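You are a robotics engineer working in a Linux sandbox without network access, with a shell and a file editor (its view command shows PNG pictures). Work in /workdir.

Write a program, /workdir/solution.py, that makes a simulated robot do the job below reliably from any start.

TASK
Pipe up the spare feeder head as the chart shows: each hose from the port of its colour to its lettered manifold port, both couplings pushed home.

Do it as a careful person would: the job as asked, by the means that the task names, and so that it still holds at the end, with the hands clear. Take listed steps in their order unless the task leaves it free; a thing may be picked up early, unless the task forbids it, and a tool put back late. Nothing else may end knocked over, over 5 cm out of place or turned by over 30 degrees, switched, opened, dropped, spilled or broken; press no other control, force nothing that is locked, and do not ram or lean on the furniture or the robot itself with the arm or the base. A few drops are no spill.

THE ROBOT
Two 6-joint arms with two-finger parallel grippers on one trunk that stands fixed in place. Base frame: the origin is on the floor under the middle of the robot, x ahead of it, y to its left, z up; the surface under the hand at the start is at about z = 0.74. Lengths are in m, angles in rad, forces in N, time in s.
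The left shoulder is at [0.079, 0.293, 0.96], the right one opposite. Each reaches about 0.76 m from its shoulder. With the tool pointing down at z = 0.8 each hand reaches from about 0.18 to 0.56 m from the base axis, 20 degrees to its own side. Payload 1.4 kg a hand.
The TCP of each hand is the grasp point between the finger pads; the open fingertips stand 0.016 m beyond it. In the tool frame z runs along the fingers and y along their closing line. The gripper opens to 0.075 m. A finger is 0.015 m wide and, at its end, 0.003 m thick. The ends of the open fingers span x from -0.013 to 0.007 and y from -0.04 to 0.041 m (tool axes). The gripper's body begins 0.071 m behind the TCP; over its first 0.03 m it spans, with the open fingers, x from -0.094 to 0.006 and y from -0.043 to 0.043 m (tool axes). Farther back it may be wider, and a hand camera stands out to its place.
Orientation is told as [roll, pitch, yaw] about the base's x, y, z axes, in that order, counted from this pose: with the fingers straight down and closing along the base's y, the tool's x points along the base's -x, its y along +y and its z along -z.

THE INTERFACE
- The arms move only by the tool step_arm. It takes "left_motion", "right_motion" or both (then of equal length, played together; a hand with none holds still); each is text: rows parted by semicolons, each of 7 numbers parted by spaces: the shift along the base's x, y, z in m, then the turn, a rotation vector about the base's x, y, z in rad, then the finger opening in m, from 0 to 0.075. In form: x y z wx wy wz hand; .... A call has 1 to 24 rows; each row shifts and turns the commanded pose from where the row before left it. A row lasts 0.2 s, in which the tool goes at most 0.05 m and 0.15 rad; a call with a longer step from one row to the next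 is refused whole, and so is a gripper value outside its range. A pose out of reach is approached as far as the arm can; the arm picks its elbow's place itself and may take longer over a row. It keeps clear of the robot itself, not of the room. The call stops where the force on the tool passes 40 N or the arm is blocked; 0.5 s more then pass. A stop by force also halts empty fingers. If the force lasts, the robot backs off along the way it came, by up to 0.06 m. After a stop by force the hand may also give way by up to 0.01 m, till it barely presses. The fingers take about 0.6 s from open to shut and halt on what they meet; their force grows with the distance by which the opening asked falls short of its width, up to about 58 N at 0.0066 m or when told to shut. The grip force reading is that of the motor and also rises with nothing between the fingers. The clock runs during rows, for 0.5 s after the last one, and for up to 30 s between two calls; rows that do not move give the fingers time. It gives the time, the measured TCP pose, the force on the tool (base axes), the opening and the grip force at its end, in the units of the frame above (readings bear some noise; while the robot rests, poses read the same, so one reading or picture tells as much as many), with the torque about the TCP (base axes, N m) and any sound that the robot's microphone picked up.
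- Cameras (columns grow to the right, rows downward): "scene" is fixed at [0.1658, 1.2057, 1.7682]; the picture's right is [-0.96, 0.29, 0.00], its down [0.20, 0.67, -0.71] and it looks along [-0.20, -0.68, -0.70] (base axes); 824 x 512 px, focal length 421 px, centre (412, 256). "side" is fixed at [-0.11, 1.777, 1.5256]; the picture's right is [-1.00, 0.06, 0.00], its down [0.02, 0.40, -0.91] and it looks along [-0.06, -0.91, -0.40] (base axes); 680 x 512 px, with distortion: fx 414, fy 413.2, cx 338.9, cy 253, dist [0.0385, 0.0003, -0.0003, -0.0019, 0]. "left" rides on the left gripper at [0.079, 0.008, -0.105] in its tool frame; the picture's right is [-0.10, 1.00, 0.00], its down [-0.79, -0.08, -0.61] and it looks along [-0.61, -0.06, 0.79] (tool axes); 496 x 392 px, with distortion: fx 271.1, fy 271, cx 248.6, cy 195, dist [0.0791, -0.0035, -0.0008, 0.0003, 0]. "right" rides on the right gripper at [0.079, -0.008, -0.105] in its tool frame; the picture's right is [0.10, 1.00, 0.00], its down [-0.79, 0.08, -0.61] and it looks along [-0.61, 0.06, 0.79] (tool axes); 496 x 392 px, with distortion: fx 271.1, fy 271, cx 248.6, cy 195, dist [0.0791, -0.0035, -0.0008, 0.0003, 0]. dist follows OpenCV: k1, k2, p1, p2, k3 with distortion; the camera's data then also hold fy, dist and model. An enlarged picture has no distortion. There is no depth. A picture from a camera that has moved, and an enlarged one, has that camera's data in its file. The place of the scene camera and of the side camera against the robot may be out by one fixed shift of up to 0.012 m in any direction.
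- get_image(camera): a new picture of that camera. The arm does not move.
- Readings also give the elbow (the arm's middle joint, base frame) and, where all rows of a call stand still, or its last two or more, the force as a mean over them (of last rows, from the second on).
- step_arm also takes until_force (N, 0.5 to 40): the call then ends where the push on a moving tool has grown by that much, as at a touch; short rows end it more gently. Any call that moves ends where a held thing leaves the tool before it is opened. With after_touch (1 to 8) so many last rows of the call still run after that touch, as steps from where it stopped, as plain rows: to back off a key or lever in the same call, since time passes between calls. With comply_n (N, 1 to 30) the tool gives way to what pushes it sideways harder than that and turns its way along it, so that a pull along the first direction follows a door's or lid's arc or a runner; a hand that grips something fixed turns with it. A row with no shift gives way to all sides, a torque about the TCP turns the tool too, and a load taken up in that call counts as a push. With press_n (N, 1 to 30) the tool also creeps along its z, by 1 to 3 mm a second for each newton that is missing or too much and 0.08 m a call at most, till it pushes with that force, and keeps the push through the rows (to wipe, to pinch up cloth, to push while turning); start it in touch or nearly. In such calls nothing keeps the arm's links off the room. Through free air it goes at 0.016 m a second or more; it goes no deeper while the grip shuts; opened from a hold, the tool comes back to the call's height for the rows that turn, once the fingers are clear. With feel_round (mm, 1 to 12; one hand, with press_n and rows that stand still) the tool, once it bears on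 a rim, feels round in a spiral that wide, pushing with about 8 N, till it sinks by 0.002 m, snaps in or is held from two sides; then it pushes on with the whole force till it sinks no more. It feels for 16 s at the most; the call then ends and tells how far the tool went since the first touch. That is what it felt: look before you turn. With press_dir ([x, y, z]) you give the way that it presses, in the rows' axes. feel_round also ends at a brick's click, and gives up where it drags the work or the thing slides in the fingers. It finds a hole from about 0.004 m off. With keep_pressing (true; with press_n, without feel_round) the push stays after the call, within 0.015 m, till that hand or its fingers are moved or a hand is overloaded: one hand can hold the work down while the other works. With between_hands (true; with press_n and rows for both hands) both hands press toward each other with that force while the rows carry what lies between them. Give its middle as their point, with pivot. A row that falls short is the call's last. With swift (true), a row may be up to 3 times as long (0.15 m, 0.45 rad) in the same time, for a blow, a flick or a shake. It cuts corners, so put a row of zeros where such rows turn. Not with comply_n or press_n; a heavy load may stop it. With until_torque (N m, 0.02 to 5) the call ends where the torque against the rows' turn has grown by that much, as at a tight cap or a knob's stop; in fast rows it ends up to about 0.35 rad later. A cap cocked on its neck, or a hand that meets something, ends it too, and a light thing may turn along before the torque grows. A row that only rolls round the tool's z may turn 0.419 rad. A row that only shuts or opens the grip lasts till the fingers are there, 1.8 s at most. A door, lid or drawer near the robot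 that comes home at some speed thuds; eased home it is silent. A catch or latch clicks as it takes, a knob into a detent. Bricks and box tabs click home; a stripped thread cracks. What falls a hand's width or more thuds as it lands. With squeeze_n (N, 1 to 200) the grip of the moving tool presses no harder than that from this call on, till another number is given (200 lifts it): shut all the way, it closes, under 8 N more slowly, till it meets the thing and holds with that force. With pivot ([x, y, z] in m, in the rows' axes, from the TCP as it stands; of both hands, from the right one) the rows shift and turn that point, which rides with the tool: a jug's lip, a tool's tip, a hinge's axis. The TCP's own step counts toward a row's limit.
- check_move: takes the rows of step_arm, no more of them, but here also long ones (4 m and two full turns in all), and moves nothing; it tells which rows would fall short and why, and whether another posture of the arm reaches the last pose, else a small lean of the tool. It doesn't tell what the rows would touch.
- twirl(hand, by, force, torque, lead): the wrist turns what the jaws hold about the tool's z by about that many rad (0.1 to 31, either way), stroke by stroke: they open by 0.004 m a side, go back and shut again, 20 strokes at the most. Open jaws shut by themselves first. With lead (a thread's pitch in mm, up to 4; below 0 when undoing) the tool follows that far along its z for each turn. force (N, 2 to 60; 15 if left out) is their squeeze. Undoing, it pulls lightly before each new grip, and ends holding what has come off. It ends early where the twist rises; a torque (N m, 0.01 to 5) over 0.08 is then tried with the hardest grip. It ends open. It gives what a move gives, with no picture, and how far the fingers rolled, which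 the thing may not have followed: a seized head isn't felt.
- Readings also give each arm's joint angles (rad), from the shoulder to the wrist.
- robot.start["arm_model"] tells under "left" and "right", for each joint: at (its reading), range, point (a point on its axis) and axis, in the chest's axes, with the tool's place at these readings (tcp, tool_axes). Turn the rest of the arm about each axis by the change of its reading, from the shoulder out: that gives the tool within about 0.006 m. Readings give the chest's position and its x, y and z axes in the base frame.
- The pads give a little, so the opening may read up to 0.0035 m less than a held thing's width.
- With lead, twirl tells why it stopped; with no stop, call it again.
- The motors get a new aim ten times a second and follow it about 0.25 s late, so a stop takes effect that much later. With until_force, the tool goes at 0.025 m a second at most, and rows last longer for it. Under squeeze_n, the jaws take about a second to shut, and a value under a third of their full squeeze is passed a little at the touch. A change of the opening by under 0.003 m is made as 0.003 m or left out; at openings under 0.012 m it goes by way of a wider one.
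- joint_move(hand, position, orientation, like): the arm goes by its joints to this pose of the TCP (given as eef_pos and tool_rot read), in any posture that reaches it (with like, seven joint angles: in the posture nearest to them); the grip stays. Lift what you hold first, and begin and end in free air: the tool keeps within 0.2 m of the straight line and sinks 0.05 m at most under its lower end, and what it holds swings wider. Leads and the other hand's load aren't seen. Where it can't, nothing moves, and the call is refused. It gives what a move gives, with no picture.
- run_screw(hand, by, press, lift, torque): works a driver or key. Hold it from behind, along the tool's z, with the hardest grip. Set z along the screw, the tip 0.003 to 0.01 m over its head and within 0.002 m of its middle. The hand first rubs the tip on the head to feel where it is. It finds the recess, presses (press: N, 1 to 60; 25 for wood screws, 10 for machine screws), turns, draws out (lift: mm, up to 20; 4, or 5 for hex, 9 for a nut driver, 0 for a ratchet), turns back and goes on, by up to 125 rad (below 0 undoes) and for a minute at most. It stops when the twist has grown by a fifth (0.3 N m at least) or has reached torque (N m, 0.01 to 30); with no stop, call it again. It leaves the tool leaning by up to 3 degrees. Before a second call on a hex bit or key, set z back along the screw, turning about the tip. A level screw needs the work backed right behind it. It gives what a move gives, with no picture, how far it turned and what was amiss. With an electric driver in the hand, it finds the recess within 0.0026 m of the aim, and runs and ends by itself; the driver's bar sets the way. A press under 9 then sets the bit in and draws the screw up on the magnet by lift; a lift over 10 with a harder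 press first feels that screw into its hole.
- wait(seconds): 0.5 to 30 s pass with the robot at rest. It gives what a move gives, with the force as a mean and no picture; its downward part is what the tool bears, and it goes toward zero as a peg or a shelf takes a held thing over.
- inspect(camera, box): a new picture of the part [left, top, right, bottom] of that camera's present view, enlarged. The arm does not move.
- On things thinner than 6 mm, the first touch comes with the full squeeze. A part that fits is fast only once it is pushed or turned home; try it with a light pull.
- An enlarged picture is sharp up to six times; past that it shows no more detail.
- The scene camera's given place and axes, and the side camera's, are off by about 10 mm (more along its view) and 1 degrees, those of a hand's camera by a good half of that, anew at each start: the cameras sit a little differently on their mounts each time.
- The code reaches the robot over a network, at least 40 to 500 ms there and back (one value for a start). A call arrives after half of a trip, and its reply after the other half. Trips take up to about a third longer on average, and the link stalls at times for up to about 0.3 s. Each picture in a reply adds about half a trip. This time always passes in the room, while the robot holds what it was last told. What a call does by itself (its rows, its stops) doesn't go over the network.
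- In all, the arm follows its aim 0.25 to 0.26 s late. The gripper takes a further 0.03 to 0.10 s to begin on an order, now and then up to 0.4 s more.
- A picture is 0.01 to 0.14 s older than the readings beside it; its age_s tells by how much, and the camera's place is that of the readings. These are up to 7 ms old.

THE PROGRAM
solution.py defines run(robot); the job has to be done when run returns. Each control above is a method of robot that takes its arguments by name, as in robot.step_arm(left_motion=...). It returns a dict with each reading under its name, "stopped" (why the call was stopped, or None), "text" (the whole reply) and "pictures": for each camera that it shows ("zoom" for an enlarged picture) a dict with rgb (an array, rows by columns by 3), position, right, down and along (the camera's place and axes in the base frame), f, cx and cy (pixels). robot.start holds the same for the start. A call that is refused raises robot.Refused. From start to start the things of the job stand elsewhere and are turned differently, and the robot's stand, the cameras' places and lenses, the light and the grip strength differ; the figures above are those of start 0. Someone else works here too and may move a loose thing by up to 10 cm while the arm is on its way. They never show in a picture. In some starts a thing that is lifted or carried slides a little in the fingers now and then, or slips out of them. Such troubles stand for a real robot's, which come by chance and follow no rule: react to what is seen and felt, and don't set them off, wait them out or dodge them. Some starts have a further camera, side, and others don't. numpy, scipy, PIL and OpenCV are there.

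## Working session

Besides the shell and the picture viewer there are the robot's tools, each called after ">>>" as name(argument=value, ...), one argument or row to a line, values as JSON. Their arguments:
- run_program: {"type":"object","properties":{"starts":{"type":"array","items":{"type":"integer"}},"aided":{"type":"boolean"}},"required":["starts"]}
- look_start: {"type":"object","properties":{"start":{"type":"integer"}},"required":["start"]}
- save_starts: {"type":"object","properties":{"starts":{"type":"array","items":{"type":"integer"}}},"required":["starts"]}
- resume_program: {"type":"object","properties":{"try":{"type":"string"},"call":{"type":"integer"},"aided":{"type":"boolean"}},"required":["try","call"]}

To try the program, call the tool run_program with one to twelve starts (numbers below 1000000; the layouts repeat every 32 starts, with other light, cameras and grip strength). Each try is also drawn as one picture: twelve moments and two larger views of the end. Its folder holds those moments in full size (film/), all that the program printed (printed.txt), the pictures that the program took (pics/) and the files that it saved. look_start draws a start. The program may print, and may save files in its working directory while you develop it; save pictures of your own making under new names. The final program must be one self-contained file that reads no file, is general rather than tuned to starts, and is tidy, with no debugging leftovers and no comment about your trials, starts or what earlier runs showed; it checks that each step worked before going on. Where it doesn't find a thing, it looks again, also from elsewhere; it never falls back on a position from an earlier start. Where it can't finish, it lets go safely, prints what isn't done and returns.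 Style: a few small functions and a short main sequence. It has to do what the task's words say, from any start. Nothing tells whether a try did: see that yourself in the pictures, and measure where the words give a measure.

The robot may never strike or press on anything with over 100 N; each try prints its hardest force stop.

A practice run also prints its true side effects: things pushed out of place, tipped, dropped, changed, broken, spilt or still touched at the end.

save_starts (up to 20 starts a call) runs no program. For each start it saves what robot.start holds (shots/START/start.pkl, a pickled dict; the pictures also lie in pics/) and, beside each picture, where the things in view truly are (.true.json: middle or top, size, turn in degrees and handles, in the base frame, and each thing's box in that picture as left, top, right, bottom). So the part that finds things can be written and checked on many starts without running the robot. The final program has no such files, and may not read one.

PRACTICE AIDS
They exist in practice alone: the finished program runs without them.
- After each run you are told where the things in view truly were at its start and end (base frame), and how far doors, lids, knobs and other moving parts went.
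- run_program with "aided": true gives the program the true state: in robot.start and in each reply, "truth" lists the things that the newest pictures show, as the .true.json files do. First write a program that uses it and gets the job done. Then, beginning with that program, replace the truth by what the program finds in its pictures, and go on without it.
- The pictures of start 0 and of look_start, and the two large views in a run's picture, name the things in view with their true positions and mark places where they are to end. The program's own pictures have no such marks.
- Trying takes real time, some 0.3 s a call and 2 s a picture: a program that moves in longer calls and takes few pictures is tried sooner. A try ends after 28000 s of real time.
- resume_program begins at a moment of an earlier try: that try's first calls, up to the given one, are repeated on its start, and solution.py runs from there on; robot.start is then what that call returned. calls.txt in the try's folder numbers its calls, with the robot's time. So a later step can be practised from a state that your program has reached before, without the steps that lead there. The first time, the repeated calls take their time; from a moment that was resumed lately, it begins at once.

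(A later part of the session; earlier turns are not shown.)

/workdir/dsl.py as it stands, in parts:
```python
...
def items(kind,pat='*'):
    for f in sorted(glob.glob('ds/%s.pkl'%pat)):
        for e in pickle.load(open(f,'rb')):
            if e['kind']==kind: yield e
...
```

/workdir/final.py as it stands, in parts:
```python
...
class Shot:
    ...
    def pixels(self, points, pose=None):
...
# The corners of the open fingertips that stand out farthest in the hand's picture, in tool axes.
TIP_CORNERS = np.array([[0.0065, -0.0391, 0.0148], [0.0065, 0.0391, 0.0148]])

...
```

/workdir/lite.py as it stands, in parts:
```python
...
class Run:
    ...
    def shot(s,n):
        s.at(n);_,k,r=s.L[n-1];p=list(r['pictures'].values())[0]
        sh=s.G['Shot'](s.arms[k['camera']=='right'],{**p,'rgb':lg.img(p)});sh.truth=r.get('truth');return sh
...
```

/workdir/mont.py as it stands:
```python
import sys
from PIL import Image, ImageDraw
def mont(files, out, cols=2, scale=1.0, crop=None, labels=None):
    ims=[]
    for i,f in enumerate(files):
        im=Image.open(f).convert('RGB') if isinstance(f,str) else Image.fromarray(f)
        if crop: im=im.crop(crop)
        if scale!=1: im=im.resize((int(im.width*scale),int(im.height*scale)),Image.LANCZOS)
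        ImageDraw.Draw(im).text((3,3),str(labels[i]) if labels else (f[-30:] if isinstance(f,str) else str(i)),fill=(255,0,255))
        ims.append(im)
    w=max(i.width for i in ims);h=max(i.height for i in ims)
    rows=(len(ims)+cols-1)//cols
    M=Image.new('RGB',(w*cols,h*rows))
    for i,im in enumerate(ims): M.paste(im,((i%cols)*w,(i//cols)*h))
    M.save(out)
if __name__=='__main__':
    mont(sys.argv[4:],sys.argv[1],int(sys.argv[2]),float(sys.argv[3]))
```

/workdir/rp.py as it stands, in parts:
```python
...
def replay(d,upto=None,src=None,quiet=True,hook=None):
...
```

```bash
cd /workdir; cat src/p1_core.py; cat src/dev.py; cat rp.py; ls; ls runs 2>/dev/null | tail -30
```

```text
"""Pipe up the feeder head: five hoses, each from its coloured port to its lettered port."""
from collections import namedtuple
from copy import copy

import cv2
import numpy as np
from scipy.ndimage import gaussian_filter1d, map_coordinates
from scipy.optimize import least_squares
from scipy.spatial.transform import Rotation

BENCH = 0.74
AHEAD, LEFT, UP = np.eye(3)
FINGERS_DOWN = np.diag([-1.0, 1.0, -1.0])


class Failure(Exception):
    """The job can't go on."""


# ---------------------------------------------------------------- geometry (of single poses or arrays of them)

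def turn(vector):
    vector = np.asarray(vector, float)
    return Rotation.from_rotvec(vector.reshape(-1, 3)).as_matrix().reshape(*vector.shape, 3)


def about(axis, degrees):
    return turn(np.radians(degrees)[..., None] * axis)


def unit(vector):
    return vector / np.linalg.norm(vector, axis=-1, keepdims=True)


def frame(point=np.zeros(3), axes=np.eye(3)):
    pose = np.zeros(np.broadcast_shapes(np.shape(point)[:-1], axes.shape[:-2]) + (4, 4))
    pose[..., :3, :3], pose[..., :3, 3], pose[..., 3, 3] = axes, point, 1
    return pose


def place(pose, points):
    points = np.asarray(points)
    return points @ np.swapaxes(pose[..., :3, :3], -1, -2) + (pose[..., None, :3, 3] if pose.ndim > 2 else pose[:3, 3])


def seen_from(pose, points):
    return place(np.linalg.inv(pose), points)


def nudge(six):
    """The pose for a shift and a rotation vector."""
    return frame(six[:3], turn(six[3:6]))


def change(start, end):
    """The shift and the rotation vector, in base axes, from one pose to another."""
    spin = end[..., :3, :3] @ np.swapaxes(start[..., :3, :3], -1, -2)
    vector = Rotation.from_matrix(spin.reshape(-1, 3, 3)).as_rotvec().reshape(spin.shape[:-1])
    return np.concatenate([end[..., :3, 3] - start[..., :3, 3], vector], axis=-1)


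def rows_for(six, pace):
    count = int(max(np.linalg.norm(six[:3]) / pace, np.linalg.norm(six[3:]) / 0.14)) + 1
    return [six / count] * count


def shifted(pose, by):
    return frame(by) @ pose


def heading(vector):
    return np.degrees(np.arctan2(vector[..., 1], vector[..., 0]))


def hand_axes(yaw, tilt):
    """Fingers down, leant forward by tilt, then turned about the vertical by yaw (degrees)."""
    return about(UP, yaw) @ about(-LEFT, tilt) @ FINGERS_DOWN


def combinations(*values):
    """Every combination of these values, one in each row."""
    return np.reshape(np.meshgrid(*values, indexing="ij"), (len(values), -1)).T


def grid(us, vs):
    """Points (u, v, 0), with u along the rows and v along the columns."""
    return combinations(us, vs, [0]).reshape(len(us), len(vs), 3)


# ---------------------------------------------------------------- arms and cameras

WIDE = 0.075
CAMERA = np.array([0.079, 0, -0.105])
SAFE_HEIGHT = 0.89
# How much each joint gives, unseen by its reading, for each metre that the hand reaches out from it.
SAG = np.array([0, 0.04, 0.035, 0, 0, 0])


def crowding(poses):
    """How much farther ahead each of these poses has to be for the hand's camera to clear the robot's chest."""
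    x, y, z = np.moveaxis((poses @ np.r_[CAMERA, 1])[..., :3], -1, 0)
    return np.maximum(0.208 - 0.5 * np.maximum(abs(y) - 0.35, 0) - np.maximum(z - 0.99, 0) - x, 0)


class Arm:
    """One arm. Poses are true ones: the calibrated joint offsets are applied to the readings."""
    JOINTS = [0, 1, 3, 4, 5, 6]

    def __init__(self, robot, side):
        self.robot, self.side, self.sign = robot, side, 1 if side == "left" else -1
        model, chest = robot.start["arm_model"][side], np.array(robot.start["chest position"])
        self.rest, limits, points, axes = (
            np.array(model[key])[self.JOINTS] for key in ("at", "range", "point", "axis"))
        self.points, self.axes = points + chest, unit(axes)
        self.low, self.high = np.maximum(limits[:, 0] + 0.06, [-9, -9, 0.5, -9, -9, -9]), limits[:, 1] - 0.06
        self.tool = frame(chest + model["tcp"], Rotation.from_matrix(np.transpose(model["tool_axes"])).as_matrix())
        self.offsets, self.mount, self.play_angle = np.zeros(6), np.zeros(6), 0.0
        self.grip, self.tint, self.shot, self.sounds = WIDE, None, None, ""
        self.take(robot.start)

    def take(self, reply):
        self.reply = reply
        self.sounds += str(reply.get("heard") or "")
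        self.joints = np.array(reply[self.side + "_joint angles"])[self.JOINTS]
        self.read = frame(reply[self.side + "_eef_pos"],
                          Rotation.from_euler("xyz", reply[self.side + "_tool_rot"]).as_matrix() @ FINGERS_DOWN)
        self.width = reply[self.side + "_width"]
        self.force = np.array(reply[self.side + "_force"])

    def heard(self, sound):
        """Whether this sound has come since it was last asked for."""
        came, self.sounds = sound in self.sounds, self.sounds.replace(sound, "")
        return came

    def chain(self, joints):
        """The tool's pose, and a point on each joint's axis with that axis."""
        spins = turn(self.axes * (joints - self.rest)[..., None])
        links = frame(self.points - (spins @ self.points[..., None])[..., 0], spins)
        for i in range(1, 6):
            links[..., i, :, :] = links[..., i - 1, :, :] @ links[..., i, :, :]
        points, axes = ((links[..., :3, :3] @ rest[..., None])[..., 0] for rest in (self.points, self.axes))
        return links[..., 5, :, :] @ self.tool, points + links[..., :3, 3], axes

    def correction(self, joints):
        """What takes a pose as read at these joint angles to the true one."""
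        read, points, axes = self.chain(joints)
        levers = (np.cross(place(read, [-0.035, 0, -0.13]) - points, -UP) * axes).sum(axis=1)
        slack = SAG * (levers - 0.27) + np.eye(6)[4] * self.play_angle * np.tanh(levers[4] / 0.004)
        return self.chain(joints + self.offsets + slack)[0] @ np.linalg.inv(read)

    @property
    def pose(self):
        return self.correction(self.joints) @ self.read

    def solve(self, poses, lever=0.2):
        """The joint readings that come nearest to these poses, and whether they reach them."""
        joints = np.zeros(poses.shape[:-2] + (6,)) + [0, 0.6, 1.5, 0.8, 1.57, 0]
        joints[..., 0] = np.radians(heading(poses[..., :3, 3] - self.points[0])) * self.axes[0, 2]
        weights = np.repeat([1, lever], 3)
        for _ in range(25):
            now, points, axes = self.chain(joints + self.offsets)
            miss = change(now, poses) * weights
            slopes = np.concatenate([np.cross(axes, now[..., None, :3, 3] - points), axes], axis=-1) * weights
            pull = (slopes @ miss[..., None])[..., 0]
            free = np.where(pull > 0, joints < self.high, joints > self.low)[..., None]
            normal = slopes * free @ np.swapaxes(slopes * free, -1, -2) + 3e-4 * np.eye(6)
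            step = np.linalg.solve(normal, pull[..., None] * free)[..., 0]
            step /= np.maximum(1, np.abs(step).max(axis=-1, keepdims=True) / 0.5)
            joints = np.clip(joints + step, self.low, self.high)
        return joints, np.linalg.norm(miss, axis=-1) < 0.0005

    def reaches(self, poses):
        return self.solve(poses)[1] & (crowding(poses) == 0)

    def nearest(self, pose):
        """This pose, or the nearest that the arm can take."""
        return self.chain(self.solve(pose, lever=0.05)[0] + self.offsets)[0]

    def play(self, rows, **options):
        """Run rows of a shift and a turn each. False if they were stopped."""
        for first in range(0, len(rows), 24):
            text = ";".join(" ".join("%.5f" % v for v in (*row, self.grip)) for row in rows[first:first + 24])
            self.take(self.robot.step_arm(**{self.side + "_motion": text}, **options))
            if self.reply["stopped"]:
                return False
        return True

    def move(self, *poses, pace=0.045, **options):
        """Go through these poses in straight lines, at pace metres a row, and ease into the last."""
        rows, last = [], self.read
        for pose, joints in zip(poses, self.solve(np.array(poses))[0]):
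            goal = np.linalg.inv(self.correction(joints)) @ pose
            rows += rows_for(change(last, goal), pace)
            last = goal
        return self.play(rows[:-1] + [rows[-1] * part for part in (0.55, 0.27, 0.12, 0.06, 0)], **options)

    def route(self, *stops):
        """Poses that lead the joints evenly through these stops, or as near to them as they can come."""
        path = np.vstack([self.joints, self.solve(np.array(stops), lever=0.05)[0]])
        legs = [np.linspace(a, b, int(np.abs(b - a).max() / 0.27) + 2)[1:] for a, b in zip(path, path[1:])]
        poses = self.chain(np.vstack(legs) + self.offsets)[0]
        return list(shifted(poses, np.outer(crowding(poses), AHEAD)))

    def travel(self, pose, *then):
        """Go to this pose by way of the free air over the bench, then through the others."""
        ends = [shifted(end, UP * max(0, SAFE_HEIGHT - end[2, 3])) for end in (self.pose, pose)]
        near = np.linalg.norm(change(*ends)[:2]) < 0.04 and np.linalg.norm(change(*ends)[3:]) < 0.35
        return self.move(*self.route(*([] if near else ends), pose), *then)

    def set_grip(self, width, **options):
        self.grip = width
        self.play([np.zeros(6)] * 2, **options)

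    def park(self):
        home = frame([0.22, 0.48 * self.sign, 1.0], hand_axes(40 * self.sign, 6))
        if np.linalg.norm(change(self.pose, home)[:3]) > 0.03:
            self.travel(home)

    def look(self, box=None):
        if box is not None:
            return Shot(self, self.robot.inspect(camera=self.side, box=box)["pictures"]["zoom"])
        self.shot = Shot(self, self.robot.get_image(camera=self.side)["pictures"][self.side])
        return self.shot

    def zoom(self, point, half):
        """An enlarged picture round this point, half pixels to each side."""
        spot = self.shot.pixels(place(self.shot.tool, seen_from(self.pose, point)))
        half = np.array([half, 0.8 * half])
        spot = np.clip(spot, half, self.shot.rgb.shape[1::-1] - half)
        return self.look([int(v) for v in (*spot - half, *spot + half)])


class Shot:
    """A picture of a hand camera."""

    def __init__(self, arm, picture):
        self.arm, self.joints, self.tool_read, self.width = arm, arm.joints, arm.read, arm.width
        self.rgb = picture["rgb"].astype(np.float32)
        self.focal = np.array([picture["f"], picture.get("fy", picture["f"])])
        self.centre = np.array([picture["cx"], picture["cy"]])
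        self.dist = np.array(picture.get("dist", np.zeros(5)), float)
        axes = np.transpose([picture["right"], picture["down"], picture["along"]])
        self.read = frame(picture["position"], Rotation.from_matrix(axes).as_matrix())
        self.update()

    def update(self):
        correction = self.arm.correction(self.joints)
        self.pose, self.tool = correction @ self.read @ nudge(self.arm.mount), correction @ self.tool_read
        self.eye = self.pose[:3, 3]

    def pixels(self, points, pose=None):
        local = seen_from(self.pose if pose is None else pose, points)
        depth = np.maximum(local[..., 2], 1e-3)
        x, y = local[..., 0] / depth, local[..., 1] / depth
        k1, k2, p1, p2, k3 = self.dist
        r2 = np.minimum(x * x + y * y, 4)
        gain = 1 + r2 * (k1 + r2 * (k2 + r2 * k3))
        return np.stack([x * gain + 2 * p1 * x * y + p2 * (r2 + 2 * x * x),
                         y * gain + 2 * p2 * x * y + p1 * (r2 + 2 * y * y)], -1) * self.focal + self.centre

    def on_level(self, pixels, height):
        """Where the rays of these pixels meet a level plane."""
        flat = (np.reshape(pixels, (-1, 1, 2)) - self.centre) / self.focal
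        flat = cv2.undistortPoints(flat, np.eye(3), self.dist).reshape(-1, 2)
        rays = np.c_[flat, np.ones(len(flat))] @ self.pose[:3, :3].T
        return self.eye + rays * (height - self.eye[2]) / rays[:, 2:]

    def sample(self, points, image=None):
        """The image's values where a grid of points shows; zero outside it."""
        return cv2.remap(self.rgb if image is None else image, np.float32(self.pixels(points)), None, cv2.INTER_LINEAR)


def view_of(target, distance, yaw, tilt, roll=0):
    """A pose from which the target shows in the open part of the picture, clear of the fingers."""
    axes = hand_axes(yaw, tilt) @ about(UP, roll)
    return frame(target - axes @ (np.array([-0.33, 0, 0.94]) * distance + CAMERA), axes)



# ================= DEV ONLY
import pickle as _pk, time as _tm, traceback as _tb, os as _os
np.set_printoptions(precision=4, suppress=True, linewidth=200)
_LOG = []
_CAP = 1400
_LAST = {}
def dbg(*a):
    with open('dbg.txt', 'a') as f: print('[%d]' % len(_LOG), *a, file=f)
def _unpack(y):
    x = dict(y); x['pictures'] = {c: {**p, 'rgb': cv2.imdecode(np.frombuffer(p['png'], np.uint8), 1)} for c, p in y.get('pictures', {}).items()}
    return x
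def _pack(x):
    y = dict(x); y['pictures'] = {c: {**{a: b for a, b in p.items() if a != 'rgb'}, 'png': cv2.imencode('.png', np.ascontiguousarray(p['rgb']))[1].tobytes()} for c, p in x.get('pictures', {}).items()}
    return y
class _Rec:
    def __init__(s, r):
        s._r = r; s.start = r.start; s.Refused = r.Refused; s.old = []
        if r.start.get('time', 1) > 0.01:
            for line in open('/workdir/replay.txt'):
                name, n = line.split()
                st, L = _pk.load(open('/workdir/runs/%s/log.pkl' % name, 'rb'))
                if abs(next(e[2]['time'] for e in L[int(n) - 1::-1] if 'time' in e[2]) - r.start['time']) < 0.45: break
            s.start = _unpack(st); s.old = L[:int(n)]
            dbg('replay', name, n, r.start.get('time'), s.old[-1][2].get('time'))
        _LAST.update(s.start)
    def __getattr__(s, n):
        def call(**k):
            if len(_LOG) >= _CAP: raise RuntimeError('dev cap')
            if len(_LOG) < len(s.old):
                e = s.old[len(_LOG)]
                if e[0] != n: raise RuntimeError('replay diverged at %d: %s vs %s' % (len(_LOG) + 1, e[0], n))
                if e[1] != k: dbg('replay args differ')
                _LOG.append(e); x = _unpack(e[2])
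            else:
                x = getattr(s._r, n)(**k); _LOG.append((n, k, _pack(x)))
            _LAST.update(x); return x
        return call
_run = run
def run(robot):
    r = _Rec(robot); t = _tm.time(); c = _tm.process_time()
    try: _run(r)
    except BaseException: dbg(_tb.format_exc()); print(_tb.format_exc()[-60:])
    finally:
        _pk.dump((_pack(r.start), _LOG), open('log.pkl', 'wb'))
        dbg('real %.0f cpu %.0f' % (_tm.time() - t, _tm.process_time() - c))
def desc(g):
    if g is None: return None
    l = np.linalg.inv(g.site.pose) @ g.tool
    return '%s c%.2f s%.3f %s h%.0f z%s side%+.0f %s' % (g.arm.side[0].upper(), g.cost, g.site.behind, g.site.pose[:2, 3].round(3), heading(g.site.pose[:, 0]), l[:2, 2].round(1), g.site.side, 'PLUG' if g.plugs else '')
def tru(colour=None):
    T = [t for t in _LAST.get('truth') or [] if 'coupling' in t['name'] and colour and colour in t['name']]
    return ' '.join('(%.3f %.3f %.0f h%.0f t%.0f)' % (*t['centre'][:2], t['centre'][2] * 1000 - 740, (t['yaw'] + 270) % 360 - 180, t['tilt']) for t in T)
def tip_truth(port):
    p = port[:3, 3]
    T = [t for t in _LAST.get('truth') or [] if 'coupling' in t['name'] and t['centre'][2] > 0.77 and abs(t['centre'][1] - p[1]) < 0.022]
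    return ' '.join('(%.3f %.3f %.3f h%.0f t%.0f)' % (*t['centre'], (t['yaw'] + 270) % 360 - 180, t['tilt']) for t in T)
"""offline replay: runs solution code against a log; keeps all Shots by call number"""
import pickle,numpy as np,cv2,glob,os,sys
from lg import full
from mont import mont
np.set_printoptions(precision=4,suppress=True,linewidth=200)
class End(BaseException): pass
def replay(d,upto=None,src=None,quiet=True,hook=None):
    d=full(d);st,L=pickle.load(open(d+'/log.pkl','rb'))
    code=open(src or d+'/solution.py').read()
    code=code[:code.index('# ================= DEV ONLY')]
    G={};log=[];last={}
    def un(y):
        x=dict(y);x['pictures']={c:{**p,'rgb':cv2.imdecode(np.frombuffer(p['png'],np.uint8),1)} for c,p in y.get('pictures',{}).items()};return x
    class R:
        start=un(st)
        class Refused(Exception): pass
        def __getattr__(s,n):
            def call(**k):
                if len(log)>=(upto or len(L)): raise End()
                e=L[len(log)]
                if e[0]!=n: print('diverged',len(log)+1,e[0],n); raise End()
                log.append(e);x=un(e[2]);last.update(x);return x
            return call
    import pickle as _pk
    G.update(desc=lambda *a:"",tru=lambda *a:"",tip_truth=lambda *a:"",dbg=(lambda *a:None) if quiet else (lambda *a:print('[%d]'%len(log),*a)),_LAST=last,_LOG=log,_pk=_pk)
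    exec(compile(code,d+'/solution.py','exec'),G)
    S={};keep={}
    if hook: hook(G,keep,log)
    for cname in ('Calibration','Job'):
        if cname in G:
            def wrap(cname=cname,old=G[cname].__init__):
                def init(s,*a,**k): keep[cname]=s;old(s,*a,**k)
                return init
            G[cname].__init__=wrap()
    old=G['Shot'].__init__
    def init(s,*a,**k): old(s,*a,**k);S[len(log)]=s if not os.environ.get("LEAN") else None;s.truth=log[-1][2].get('truth');s.width=s.arm.width
    G['Shot'].__init__=init
    try: G['run'](R())
    except End: pass
    except Exception as e: print('replay exception',repr(e))
    G['Shot'].__init__=old
    return G,S,keep,L
F14.pkl
F21.pkl
F8.pkl
G14.pkl
G21.pkl
G8.pkl
ba.py
ba14.pkl
ba21.pkl
ba8.pkl
build.sh
carries.pkl
chk.py
cl.py
clean.py
devbase.py
ds
dsl.py
e1.py
ed.py
ev.py
ev2.py
exp.py
exp1.py
exp_cal.py
exp_lay.py
exp_push.py
exp_survey.py
fake.py
fake2.py
final.py
final_a.py
fit1.py
fit2.py
fl.sh
geo1.py
geo2.py
kin.py
lay.py
lay2.py
lg.py
lint.py
lite.py
mf.py
mk.py
mkdata.py
mkds.py
mm.py
mont.py
mos.py
off.py
old
pics
recal.py
replay.txt
rod.py
rod2.py
rod3.py
rod4.py
rod5.py
rp.py
runs
shots
sm.py
snap.py
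solution.py
src
st.py
start0
stops.py
t1.py
t10.py
t11.py
t12.py
t13.py
t14.py
t15.py
t16.py
t17.py
t18.py
t19.py
t2.py
t20.py
t21.py
t22.py
t23.py
t24.py
t25.py
t26.py
t27.py
t28.py
t29.py
t3.py
t30.py
t31.py
t32.py
t33.py
t34.py
t35.py
t36.py
t37.py
t38.py
t39.py
t4.py
t40.py
t41.py
t42.py
t43.py
t44.py
t45.py
t5.py
t50.py
t51.py
t52.py
t53.py
t54.py
t55.py
t56.py
t57.py
t58.py
t59.py
t6.py
t60.py
t61.py
t62.py
t63.py
t7.py
t70.py
t71.py
t72.py
t73.py
t74.py
t75.py
t76.py
t77.py
t8.py
t9.py
v
wrap.py
zs.py
043_start78
043_start79
043_start80
043_start81
043_start82
043_start95
044_start83
044_start84
044_start85
044_start86
044_start87
044_start88
044_start89
044_start90
044_start91
044_start92
044_start93
044_start94
045_start111
045_start116
045_start120
045_start122
045_start126
045_start127
045_start143
045_start148
045_start154
045_start159
045_start180
045_start212
```

```bash
cd /workdir; cat src/p5_grasp.py; cat src/p3_fit.py
```

```text
# ---------------------------------------------------------------- where and how to take hold

# A place to take hold of: its pose, with x toward the coupling's tip; how far behind the shoulder it is; the side to
# which the hose curls behind it (1 is left); and the coupling's pose in its frame.
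Site = namedtuple("Site", "pose behind side coupling")
# A way to take hold: the tool's pose, the shift from which it comes down, and whether the hold is fit for plugging.
Grasp = namedtuple("Grasp", "cost arm site tool aside plugs")
GRIP_BEHIND, PLUG_TILT, NEAR_END, LEG = 0.0245, 30, 0.08, 0.2


def curl(end, bulk):
    """The side to which a hose curls behind this end; bulk holds the points where its colour shows."""
    yaws = np.unwrap(np.radians(heading(end.hose[4:] - end.hose[:-4])))
    if abs(yaws[-1] - yaws[0]) > 1.5:
        return np.sign(yaws[0] - yaws[-1])
    x, y, _ = seen_from(end.coupling, bulk).T
    return 1 if y[(abs(x + 0.12) < 0.15) & (abs(y) < 0.2)].sum() > 0 else -1


def grip_site(coupling, side):
    """The site on a coupling's body, far enough back for the fingers to stay clear of the port."""
    ahead = frame(AHEAD * (GRIP_BEHIND + 0.004))
    return Site(coupling @ np.linalg.inv(ahead), GRIP_BEHIND, side, ahead)


def hose_site(pose, behind, side, bearing=0):
    """A site on the hose. Once lifted, the coupling hangs and is laid down in line with this bearing (degrees)."""
    ahead = frame([min(behind, LEG), 0, HALF_WIDTH - HOSE_RADIUS])
    return Site(pose, behind, side, frame(axes=about(UP, bearing)) @ ahead)


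def sites_of(end, side):
    """Sites on an end's coupling and along its hose."""
    sites = [grip_site(end.coupling, side)]
    for i in range(3, min(len(end.hose) - 2, 40), 3):
        pose = frame(end.hose[i], about(UP, heading(end.hose[i - 2] - end.hose[i + 2])))
        behind = BODY + FERRULE + 0.006 * i
        sites.append(hose_site(pose, behind, side, heading(seen_from(pose, end.coupling[:3, 3])) * (behind > LEG)))
    return sites


def raised_sites(bench, shots, colour, point):
    """Sites on level parts of a hose that is off the bench near this point, where it shows in all these pictures."""
    layers = [cv2.GaussianBlur(share(colour, shot.rgb / bench_colour(shot)), (0, 0), 1.5) for shot in shots]

    def shows(points):
        return np.min([shot.sample(points, layer) for shot, layer in zip(shots, layers)], axis=0)

    span = np.arange(-0.17, 0.17, 0.002)
    heights = BENCH + np.arange(0.022, 0.17, 0.002)
    space = combinations(point[0] + span, point[1] + span, heights).reshape(len(span), -1, 3)
    seeds = space[shows(space) > 0.5]
    seeds = seeds[(off_head(bench, seeds) > 0.006) & (bench.at(bench.tall, seeds) < 0.5)]
    yaws, slopes = combinations(np.arange(0, 180, 10), [-20, 0, 20]).T
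    lines = np.linspace(-0.018, 0.018, 7)[:, None, None] * (about(UP, yaws) @ about(LEFT, slopes) @ AHEAD)
    scored = [(shows(seed + lines).mean(axis=0), seed) for seed in seeds[::len(seeds) // 1500 + 1]]
    sites = []
    for scores, seed in sorted(scored, key=lambda entry: -entry[0].max()):
        if scores.max() > 0.5 and not repeats(seed, [site.pose[:3, 3] for site in sites], 0.025):
            sites += [hose_site(frame(seed, about(UP, yaws[scores.argmax()] + way)), 0.1, 1) for way in (0, 180)]
            dbg('raised', len(seeds), seed, yaws[scores.argmax()], slopes[scores.argmax()], scores.max().round(2))
    return sites


def radius_and_opening(site):
    return (HALF_WIDTH, 0.034) if site.behind < BODY else (HOSE_RADIUS, 0.024)


def tool_on(radius, yaw=0, tilt=PLUG_TILT, lean=0):
    """The tool's pose in a site's frame, with the lowest corner of the shut fingertips on the bench."""
    depth = (radius - (radius + 0.003) * abs(np.sin(np.radians(lean)))) / np.cos(np.radians(lean))
    return (frame(axes=about(AHEAD, lean)) @ frame(-np.multiply.outer(depth, UP), hand_axes(yaw, tilt))
            @ frame([-0.0065, 0, -0.015]))


HOLD = frame(-AHEAD * GRIP_BEHIND) @ tool_on(HALF_WIDTH)


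def hold_of(grasp):
    """The tool's pose in the coupling's frame."""
    return np.linalg.inv(grasp.site.pose @ grasp.site.coupling) @ grasp.tool


def hand_points(width):
    """Points on the fingers, the gripper's body and the camera, in tool axes."""
    tips, roots = np.split(finger_corners(width), 2, axis=1)
    return np.vstack([np.linspace(tips, roots, 8).reshape(-1, 3),
                      combinations(np.linspace(-0.094, 0.006, 5), np.linspace(-0.06, 0.06, 6), [-0.06, -0.1]),
                      CAMERA + combinations(*[[-0.025, 0, 0.025]] * 3)])


def off_head(bench, points):
    """How far these points are from the head and the couplings in it."""
    local = seen_from(bench.head, points)
    return np.min([np.maximum(low - local, local - high).max(axis=-1) for low, high in bench.boxes], axis=0)


def clearance(bench, tools, width):
    """How far the hand stays from the head and from tall things, at each of these poses."""
    points = place(tools, hand_points(width))
    floor = np.where(bench.at(bench.tall, points) > 0.5, 0.085, np.where(hand_points(width)[:, 2] < -0.05, 0.012, -1))
    return np.minimum(off_head(bench, points), points[..., 2] - BENCH - floor).min(axis=-1)


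def clutter_beside(bench, site):
    """How much lies where the fingers come down, right and left of a site; a hose across counts about 0.5 a side."""
    radius, width = radius_and_opening(site)
    beside = combinations(np.arange(-0.008, 5 * radius, 0.003), np.linspace(radius + 0.005, width / 2 + 0.004, 4), [0])
    return [bench.at(bench.clutter, place(site.pose, beside * [1, side, 1])).sum() / 20 for side in (-1, 1)]


def best_grasp(bench, arms, sites, sides, failed, eager):
    """The grasp that leaves the least to do; best of all is one with which the left arm can plug an end of these sides.

    If eager, nudging something aside is preferred to laying the hose elsewhere first.
    """
    grasps = []
    for site in sites:
        radius, width = radius_and_opening(site)
        backward, skew, tilt, lean = combinations([0, 1], [0] if site.behind < BODY else [-20, 0, 20],
                                                  [0, 15, PLUG_TILT, 38], [-24, -12, 0, 12, 24]).T
        tools = site.pose @ tool_on(radius, 180 * backward + skew, tilt, lean)
        room = clearance(bench, tools, width)
        # Coming down on a coupling from its freer side nudges a hose that lies close by out of the way.
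        right, left = clutter_beside(bench, site)
        aside = 0.025 * np.sign(right - left) * site.pose[:3, 1]
        nudges = ((site.behind < BODY and abs(right - left) > 0.3)
                  & (clearance(bench, shifted(tools, UP * 0.035 + aside), width) > 0.004))
        clutter = np.minimum(right + left - 0.65 * abs(right - left) * nudges * eager, 1.5)
        costs = (clutter * (1.2 if site.behind < BODY else 2.4) + 0.001 * lean ** 2 + 0.01 * abs(skew)
                 + 0.003 * abs(tilt - PLUG_TILT) + 0.5 * backward * (site.behind < LEG)
                 + 0.6 * np.clip(1 - room / 0.012, 0, 1) + 0.8 * repeats(site.pose[:3, 3], failed, 0.025))
        detour = 1 + max(0.3 * (site.side not in sides), min(7 * (site.behind - NEAR_END), 0.7))
        fit_to_plug = ((site.behind < BODY and site.side in sides)
                       & (backward == 0) & (tilt == PLUG_TILT) & (abs(lean) < 20))
        for arm in arms:
            plugs = fit_to_plug & (arm.side == "left")
            totals = costs + detour * ~plugs + 0.1 * (arm.side == "right")
            grasps += [Grasp(totals[i], arm, site, tools[i], aside * nudges[i], plugs[i])
                       for i in np.flatnonzero((room > 0.002) & arm.reaches(shifted(tools, UP * -0.008)))]
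    return min(grasps, key=lambda grasp: grasp.cost, default=None)


# ---------------------------------------------------------------- where and how to lay a hose down

def along_hose(site, near, far):
    """A value between the one for a hold near the coupling and the one for a hold on the bend."""
    part = np.clip((site.behind - 0.06) / 0.16, 0, 1)
    return (1 - part) * np.array(near) + part * np.array(far)


def aloft(arm, point, height, axes):
    """A pose at this height over a point, with these axes or the nearest that the arm can take there."""
    yaw, rise = combinations(np.arange(-180, 180, 15), np.arange(-15, 91, 15)).T
    poses = frame([*point[:2], BENCH + height], about(UP, yaw) @ axes @ about(-LEFT, rise))
    return poses[(abs(yaw) + abs(rise) + 1000 * ~arm.reaches(poses)).argmin()]


def descent(grasp, coupling, spread=0.5, back=0.0):
    """Poses that bring the held end down to this pose so that the hanging end lands well aside, and this far back."""
    site, tool = grasp.site, coupling @ hold_of(grasp)
    # Ahead of the last pose and aside of it, height, and how far the fingers are raised and turned outward.
    near = [(0.085 - back, 0.15 + 0.1 * spread, 0.44, 48, 13 * spread),
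            (0.05 - back - 0.06 * spread, 0.09 + 0.12 * spread, 0.28, 38, 18 * spread),
            (-0.005 - back / 2 - 0.02 * spread, 0.025 + 0.08 * spread, 0.15, 15, 13 * spread),
            (-0.012 - 0.025 * spread, 0.016 * spread, 0.065, 0, 0)]
    far = [(0.2, 0.02, 0.3, 0, 0), (0.1, 0.01, 0.17, 0, 0), (0.06, 0.005, 0.11, 0, 0), (0.02, 0, 0.05, 0, 0)]
    return [aloft(grasp.arm, tool[:3, 3] + coupling[:3, :3] @ [x, site.side * y, 0], height,
                  about(UP, site.side * yaw) @ tool[:3, :3] @ about(-LEFT, rise))
            for x, y, height, rise, yaw in along_hose(site, near, far)]


def taken_round(bench, couplings, margin):
    """How far the place of each of these couplings is taken, with this margin all round."""
    patch = combinations(np.linspace(-0.035 - margin, 0.015 + margin, 9), np.linspace(-margin, margin, 9), [0])
    points = place(couplings, patch)
    astray = (off_head(bench, points) < 0.005) | (bench.inland(points) < 0.013)
    return (bench.at(bench.taken(), points) + astray).mean(axis=-1)


def repeats(points, tried, within):
    """How many of the tried points lie near each of these."""
    return sum(np.linalg.norm(points - point, axis=-1) < within for point in tried)


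def landing(bench, port, side, tried):
    """Where the other end of a hose should land as one end goes to this port: a cost, the spread, and the pose."""
    spreads = np.array([0.5, 0.75, 1.0])
    offsets = np.c_[-0.06 - 0.04 * spreads, side * (0.125 + 0.075 * spreads), np.full(3, HALF_WIDTH - PORT_HEIGHT)]
    spots = port @ frame(offsets, about(UP, side * 45))
    costs = taken_round(bench, spots, 0.04) + 0.1 * abs(spreads - 0.8) + 0.08 * repeats(spots[:, :3, 3], tried, 0.01)
    return costs.min(), spreads[costs.argmin()], spots[costs.argmin()]


def spot_costs(bench, grasp, plugger, spots, wanted, tried):
    """How ill suited these spots are for the held end, if the plugger is then to take an end at the wanted poses."""
    tools = spots @ hold_of(grasp)
    awkward = sum(~plugger.reaches(wanted @ frame(AHEAD * 0.01, about(UP, yaw)) @ HOLD) for yaw in (-25, 0, 25))
    return (4 * taken_round(bench, wanted, 0.035) + taken_round(bench, spots, 0.02) + 0.4 * awkward
            + 0.5 * (clearance(bench, wanted @ HOLD, 0.034) < 0.015)
            + 3 * (clearance(bench, tools, 0.034) < 0.01) + 3 * ~grasp.arm.reaches(tools)
            + 0.4 * repeats(spots[:, :3, 3], tried, 0.045))


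def spots_on_bench(head, xs, ys, yaws):
    """Poses of a lying coupling, given in the head's frame."""
    x, y, z, yaw = combinations(xs, ys, [HALF_WIDTH - PORT_HEIGHT], yaws).T
    return head @ frame(np.c_[x, y, z], about(UP, yaw))


def spot_for_hose(bench, grasp, plugger, sides, tried):
    """Where to lay the held end of a loose hose, and where the end to be plugged first will then lie."""
    site = grasp.site
    spots = spots_on_bench(bench.head, np.arange(-0.14, 0.08, 0.03), np.arange(-0.44, 0.3, 0.03),
                           np.arange(-75, 76, 15))
    aside, yaw = site.side * along_hose(site, [0.15, 35], [0.04, 0])
    other = spots @ frame([-0.01, aside, 0], about(UP, yaw))
    wanted = spots if site.side in sides else other
    covered = place(spots, combinations(np.linspace(-0.2, 0.03, 16), np.linspace(-0.15, 1.15, 10) * aside, [0]))
    astray = ((off_head(bench, covered) < 0.005) | (bench.at(bench.tall, covered) > 0.5)
              | (bench.inland(covered) < -0.027) | (seen_from(bench.head, covered)[..., 1] > 0.36))
    touchdown = place(spots, along_hose(site, [[-0.02, 0.2, 0]], [[0, 0.04, 0]]) * [1, site.side, 1])[:, 0]
    tight = np.clip(np.maximum(0.07 - off_head(bench, touchdown), 0.063 - bench.inland(touchdown)) / 0.04, 0, 1)
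    costs = (spot_costs(bench, grasp, plugger, spots, wanted, tried) + 6 * astray.mean(axis=1) + 1.5 * tight
             + bench.at(bench.clutter, covered).mean(axis=1) + 2 * (bench.inland(other[:, :3, 3]) < 0.053)
             + 0.002 * abs(heading(wanted[..., 0])))
    dbg('spot', seen_from(bench.head, spots[costs.argmin(), :3, 3]).round(2), heading(spots[costs.argmin(), :, 0]).round(), costs.min().round(2))
    return spots[costs.argmin()], wanted[costs.argmin()]


def spot_for_end(bench, grasp, plugger, first, second, tried):
    """Where to lay the held end of a hose that is in the first port; not past a plugged port beyond the second."""
    port, side = bench.head @ frame(LEFT * PORT_Y[first]), np.sign(first - second)
    beyond = [side * (PORT_Y[index] - PORT_Y[first]) - 0.035 for index in bench.plugged if side * (second - index) > 0]
    spots = spots_on_bench(port, np.arange(-0.1 if beyond else -0.16, -0.05, 0.02),
                           side * np.arange(0.06, min([0.23, *beyond]), 0.02), np.arange(-75, 76, 15))
    turned = abs(heading(spots[..., 0]) - 200 * seen_from(port, spots[:, :3, 3])[:, 1])
    costs = spot_costs(bench, grasp, plugger, spots, spots, tried) + 0.005 * turned
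    dbg('spot', seen_from(bench.head, spots[costs.argmin(), :3, 3]).round(2), heading(spots[costs.argmin(), :, 0]).round(), costs.min().round(2))
    return spots[costs.argmin()]

# ---------------------------------------------------------------- shapes, and fitting them to pictures

# A coupling's frame has its origin in the shoulder that meets the port, and x along the stem.
STEM, BODY, FERRULE, HALF_WIDTH = 0.014, 0.028, 0.008, 0.008
HOSE_LENGTH, HOSE_RADIUS = 0.43, 0.0033
FRONT = about(AHEAD, np.arange(22.5, 360, 45)) @ LEFT * HALF_WIDTH / 0.924
REAR = FRONT - AHEAD * BODY

# Boxes in the head's frame: the base plate, the port blocks, and the gauge and nozzles on them.
HEAD_BOXES = np.array([[[-0.006, -0.255, -0.04], [0.07, 0.21, -0.032]], [[0, -0.25, -0.04], [0.05, 0.205, 0.026]],
                       [[0.04, -0.021, -0.04], [0.066, 0.021, 0.053]]]
                      + [[[0.02, y - 0.014, -0.04], [0.06, y + 0.014, 0.053]] for y in PORT_Y[COLOURED]])
PLUGGED_BOX = np.array([[-0.05, -0.01, -0.01], [0, 0.01, 0.01]])


def finger_corners(width):
    """The corners of each finger at this opening, in tool axes."""
    edges = (0.007, 0.003, 0.015), (-0.005, 0.003, 0.015), (0.007, 0.028, -0.058), (-0.086, 0.028, -0.058)
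    side = np.array([[x, width / 2 + y, z] for x, thick, z in edges for y in (0, thick)])
    return np.array([side, side * [1, -1, 1]])


def pieces(corners, parts):
    """A line through these corners, cut into short pieces: (start, end) for each."""
    corners = np.asarray(corners, float)
    steps = np.linspace(0, len(corners) - 1, (len(corners) - 1) * parts + 1)
    points = np.transpose([np.interp(steps, np.arange(len(corners)), column) for column in corners.T])
    return np.stack([points[:-1], points[1:]], axis=1)


def arc(x, radius, half_angle, count):
    """Pieces of a circle round the x axis, to both sides of its top."""
    return pieces(AHEAD * x + about(AHEAD, np.linspace(-half_angle, half_angle, count + 1)) @ UP * radius, 1)


HELD_EDGES = np.concatenate([pieces(FRONT[:4], 4), pieces(REAR[:4], 4), pieces(REAR[4:6], 3), pieces(REAR[6:], 3),
                             pieces([FRONT[1], REAR[1]], 3), pieces([FRONT[2], REAR[2]], 3),
                             arc(-BODY, 0.0055, 80, 6), arc(-BODY - FERRULE, 0.0045, 100, 8)])
PORT_EDGES = np.concatenate([arc(0, 0.0075, 150, 16), arc(0, 0.0044, 180, 16)])


def outline(shot, coupling):
    """The edges of a coupling's body that stand out against what is behind it."""
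    corners = np.vstack([FRONT, REAR])
    hull = cv2.convexHull(np.float32(shot.pixels(place(coupling, corners))), returnPoints=False).ravel()
    return np.concatenate([pieces(ends, 1 + int(np.linalg.norm(ends[1] - ends[0]) / 0.005))
                           for ends in corners[np.c_[hull, np.roll(hull, 1)]]])


def fit_edges(shot, pose, edges, spread, image=None):
    """Move a pose, by about spread (mm, degrees), till its edges lie on the picture's; and how well they do."""
    image = np.sqrt(shot.rgb) if image is None else image
    spread = np.r_[np.divide(spread[:3], 1000), np.radians(spread[3:])] + 1e-7
    random, reach, total = np.random.default_rng(0), 90, np.zeros(6)
    for scale in (1.0, 0.25):
        def middles(six):
            return shot.pixels(place(pose @ nudge(total + six), edges.mean(axis=1)))
        ends = shot.pixels(place(pose @ nudge(total), edges))
        normals = unit(ends[:, 1] - ends[:, 0] + 1e-9)[:, ::-1] * [1, -1]
        slopes = np.array([((middles(1e-4 * step) - middles(0 * step)) * normals).sum(axis=1) / 1e-4
                           for step in np.eye(6)])
        across = np.arange(-reach, reach + 1)[:, None] * normals[:, None]
        profiles = np.mean([cv2.remap(image, np.float32(across + (ends[:, :1] * (1 - t) + ends[:, 1:] * t)), None,
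                                      cv2.INTER_LINEAR, borderMode=cv2.BORDER_REPLICATE)
                            for t in np.linspace(0.1, 0.9, 7)], axis=0).reshape(len(edges), 2 * reach + 1, -1)
        contrast = np.linalg.norm(gaussian_filter1d(profiles, 1.3, axis=1, order=1), axis=2)
        contrast = contrast / (contrast + 0.25)
        tries = random.normal(size=(8000, 6)) * spread * scale
        for blur in np.geomspace(3 * scale + 0.5, 0.5, 12):
            at = np.clip(tries @ slopes + reach, 0, 2 * reach) + np.arange(len(edges)) * (2 * reach + 1)
            flat = gaussian_filter1d(contrast, blur, axis=1).ravel()
            fits = np.interp(at, np.arange(len(flat)), flat).mean(axis=1)
            order = np.argsort(0.002 * (((total + tries) / spread) ** 2).sum(axis=1) - fits)
            best, fit = tries[order[0]], fits[order[0]]
            one, two, three = tries[order[random.integers(60, size=(3, 800))]]
            tries = np.vstack([tries[order[:60]], one + 0.5 * (two - three)])
        total = total + best
    return pose @ nudge(total), fit
```

```bash
cd /workdir; grep -E "sighting|Stopped|Failure" runs/045_start122/dbg.txt | head -60; cat > t80.py <<'E'
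from rp import *
def hook(G,keep,log):
    C=G['Calibration']; old=C.add
    def add(s,shot,seen):
        if shot.arm.side=='right':
            print(len(log),'seen',{k:np.round(v).tolist() for k,v in seen.items()})
            print('   exp',{i:np.round(p).tolist() for i,p in enumerate(shot.pixels(G['ports'](s.head)))})
        r=old(s,shot,seen)
        if shot.arm.side=='right': print('   ->',r,np.degrees(shot.arm.offsets).round(1),(shot.arm.mount[:3]*1000).round(1),np.degrees(shot.arm.mount[3:]).round(1), s.head[:3,3])
        return r
    C.add=add
G,S,keep,L=replay('045_start122',hook=hook)
c=keep['Calibration']
for sh,t in c.tips: print(sh.arm.side,t, sh.pixels(G['place'](sh.tool_read,G['TIP_CORNERS']),sh.read))
E
python t80.py
```

```text
[7] sighting left [0, 1, 2, 3, 4, 5, 6, 7, 8, 9] 0.3
[9] sighting left [0, 1, 2, 3, 4, 5, 6] 2.1
[11] sighting left [3, 4, 5, 6, 7, 8, 9] 1.0
[13] sighting left [2, 3, 4, 5, 6, 7, 8, 9] 2.3
[15] sighting left [5, 6, 7, 8, 9] 0.9
[17] sighting left [2, 3, 4, 5] 1.9
[24] sighting right [3, 4, 5, 6, 7, 8, 9] 1.3
[26] sighting right [0, 1, 2, 3, 4, 5, 6, 7, 8, 9] 10.7
[26] sighting right [0, 1, 2, 3, 4, 5, 6, 7, 8] 9.6
[26] sighting right [0, 1, 2, 3, 4, 5, 6, 7] 9.3
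[26] sighting right [1, 2, 3, 4, 5, 6, 7] 9.1
[26] sighting right [2, 3, 4, 5, 6, 7] 9.0
[26] sighting right [3, 4, 5, 6, 7] 8.8
[26] sighting right [4, 5, 6, 7] 8.7
[28] sighting right [5, 6, 7, 8, 9] 8.8
[28] sighting right [6, 7, 8, 9] 8.1
[30] sighting right [0, 1, 2, 3, 4, 5, 6, 7, 8] 9.1
[30] sighting right [0, 1, 2, 3, 4, 5, 6, 7] 8.1
[30] sighting right [0, 1, 2, 3, 4, 5, 7] 7.9
[30] sighting right [0, 1, 2, 3, 4, 5] 6.9
[30] sighting right [0, 1, 2, 3, 4] 6.7
[30] sighting right [0, 1, 2, 3] 6.4
[32] sighting right [4, 5, 6, 7, 8, 9] 13.0
[32] sighting right [4, 5, 6, 7, 8] 11.0
[32] sighting right [4, 5, 6, 7] 10.1
[34] sighting right [0, 1, 2, 3, 4, 5, 6, 7] 12.3
[34] sighting right [0, 1, 2, 3, 4, 5, 6] 10.6
[34] sighting right [0, 1, 2, 3, 4, 6] 10.5
[34] sighting right [0, 1, 2, 3, 4] 9.3
[34] sighting right [0, 1, 2, 3] 8.7
[36] sighting right [4, 5, 6, 7, 8, 9] 14.6
[36] sighting right [4, 5, 6, 7, 9] 14.9
[36] sighting right [4, 5, 6, 9] 14.8
[38] sighting right [0, 1, 2, 3, 4, 5, 6, 7, 8, 9] 10.2
[38] sighting right [1, 2, 3, 4, 5, 6, 7, 8, 9] 9.6
[38] sighting right [2, 3, 4, 5, 6, 7, 8, 9] 9.5
[38] sighting right [2, 3, 4, 5, 6, 7, 8] 9.2
[38] sighting right [3, 4, 5, 6, 7, 8] 9.1
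[38] sighting right [3, 4, 5, 7, 8] 9.1
[38] sighting right [4, 5, 7, 8] 9.0
24 seen {3: [460.0, 160.0], 4: [411.0, 153.0], 5: [360.0, 146.0], 6: [308.0, 137.0], 7: [247.0, 128.0], 8: [188.0, 117.0], 9: [122.0, 105.0]}
   exp {0: [581.0, 104.0], 1: [531.0, 105.0], 2: [476.0, 105.0], 3: [426.0, 105.0], 4: [376.0, 104.0], 5: [325.0, 103.0], 6: [272.0, 102.0], 7: [211.0, 100.0], 8: [151.0, 97.0], 9: [86.0, 93.0]}
   -> True [-1.7  2.   1.1  0.9  0.8 -5.9] [-0.1  3.3 -4.2] [-0.1  0.3 -0.2] [0.5425 0.2692 0.78  ]
26 seen {0: [462.0, 93.0], 1: [434.0, 89.0], 2: [400.0, 83.0], 3: [367.0, 78.0], 4: [332.0, 72.0], 5: [294.0, 66.0], 6: [252.0, 58.0], 7: [200.0, 48.0], 8: [147.0, 36.0], 9: [84.0, 21.0]}
   exp {0: [471.0, 109.0], 1: [442.0, 105.0], 2: [408.0, 99.0], 3: [375.0, 94.0], 4: [340.0, 88.0], 5: [303.0, 81.0], 6: [261.0, 73.0], 7: [210.0, 63.0], 8: [158.0, 52.0], 9: [98.0, 38.0]}
   -> False [-1.7  2.   1.1  0.9  0.8 -5.9] [-0.1  3.3 -4.2] [-0.1  0.3 -0.2] [0.5425 0.2692 0.78  ]
28 seen {5: [320.0, 37.0], 6: [274.0, 68.0], 7: [229.0, 99.0], 8: [191.0, 124.0], 9: [155.0, 147.0]}
   exp {0: [737.0, -215.0], 1: [630.0, -144.0], 2: [533.0, -79.0], 3: [460.0, -31.0], 4: [398.0, 10.0], 5: [344.0, 44.0], 6: [297.0, 75.0], 7: [249.0, 105.0], 8: [210.0, 129.0], 9: [174.0, 151.0]}
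   -> False [-1.7  2.   1.1  0.9  0.8 -5.9] [-0.1  3.3 -4.2] [-0.1  0.3 -0.2] [0.5425 0.2692 0.78  ]
30 seen {0: [356.0, 240.0], 1: [348.0, 227.0], 2: [337.0, 209.0], 3: [326.0, 191.0], 4: [314.0, 170.0], 5: [299.0, 145.0], 6: [282.0, 115.0], 7: [257.0, 74.0], 8: [229.0, 25.0]}
   exp {0: [348.0, 256.0], 1: [340.0, 242.0], 2: [329.0, 225.0], 3: [318.0, 208.0], 4: [305.0, 187.0], 5: [291.0, 163.0], 6: [273.0, 135.0], 7: [249.0, 95.0], 8: [222.0, 49.0], 9: [185.0, -13.0]}
   -> False [-1.7  2.   1.1  0.9  0.8 -5.9] [-0.1  3.3 -4.2] [-0.1  0.3 -0.2] [0.5425 0.2692 0.78  ]
32 seen {4: [343.0, 161.0], 5: [324.0, 145.0], 6: [302.0, 125.0], 7: [271.0, 98.0], 8: [235.0, 67.0], 9: [187.0, 23.0]}
   exp {0: [397.0, 224.0], 1: [387.0, 215.0], 2: [373.0, 205.0], 3: [360.0, 194.0], 4: [344.0, 181.0], 5: [325.0, 166.0], 6: [303.0, 147.0], 7: [273.0, 122.0], 8: [238.0, 93.0], 9: [192.0, 53.0]}
   -> False [-1.7  2.   1.1  0.9  0.8 -5.9] [-0.1  3.3 -4.2] [-0.1  0.3 -0.2] [0.5425 0.2692 0.78  ]
34 seen {0: [396.0, 133.0], 1: [375.0, 125.0], 2: [348.0, 114.0], 3: [321.0, 103.0], 4: [289.0, 90.0], 5: [251.0, 74.0], 6: [203.0, 56.0], 7: [137.0, 27.0]}
   exp {0: [401.0, 150.0], 1: [379.0, 143.0], 2: [352.0, 133.0], 3: [325.0, 122.0], 4: [293.0, 110.0], 5: [255.0, 96.0], 6: [210.0, 78.0], 7: [147.0, 52.0], 8: [72.0, 20.0], 9: [-34.0, -26.0]}
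   -> False [-1.7  2.   1.1  0.9  0.8 -5.9] [-0.1  3.3 -4.2] [-0.1  0.3 -0.2] [0.5425 0.2692 0.78  ]
36 seen {4: [440.0, 74.0], 5: [386.0, 73.0], 6: [332.0, 72.0], 7: [267.0, 70.0], 8: [206.0, 67.0], 9: [142.0, 63.0]}
   exp {0: [665.0, 105.0], 1: [613.0, 105.0], 2: [554.0, 104.0], 3: [502.0, 103.0], 4: [449.0, 102.0], 5: [396.0, 101.0], 6: [342.0, 99.0], 7: [280.0, 96.0], 8: [220.0, 93.0], 9: [157.0, 89.0]}
   -> False [-1.7  2.   1.1  0.9  0.8 -5.9] [-0.1  3.3 -4.2] [-0.1  0.3 -0.2] [0.5425 0.2692 0.78  ]
38 seen {0: [477.0, 73.0], 1: [443.0, 76.0], 2: [405.0, 79.0], 3: [369.0, 81.0], 4: [332.0, 84.0], 5: [292.0, 86.0], 6: [250.0, 88.0], 7: [199.0, 90.0], 8: [149.0, 92.0], 9: [92.0, 92.0]}
   exp {0: [490.0, 89.0], 1: [456.0, 91.0], 2: [417.0, 94.0], 3: [381.0, 96.0], 4: [343.0, 98.0], 5: [303.0, 100.0], 6: [261.0, 102.0], 7: [210.0, 103.0], 8: [160.0, 104.0], 9: [104.0, 105.0]}
   -> False [-1.7  2.   1.1  0.9  0.8 -5.9] [-0.1  3.3 -4.2] [-0.1  0.3 -0.2] [0.5425 0.2692 0.78  ]
Stopped: the right camera doesn't show the ports
Not done: the hoses red, yellow, green, blue, white
left [[111.15   252.6347]
 [408.2571 226.7674]] [[104.9179 265.3413]
 [387.1707 241.8038]]
right [[105.6316 232.4505]
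 [381.2941 256.8709]] [[103.5357 244.0497]
 [387.7013 267.7123]]
```

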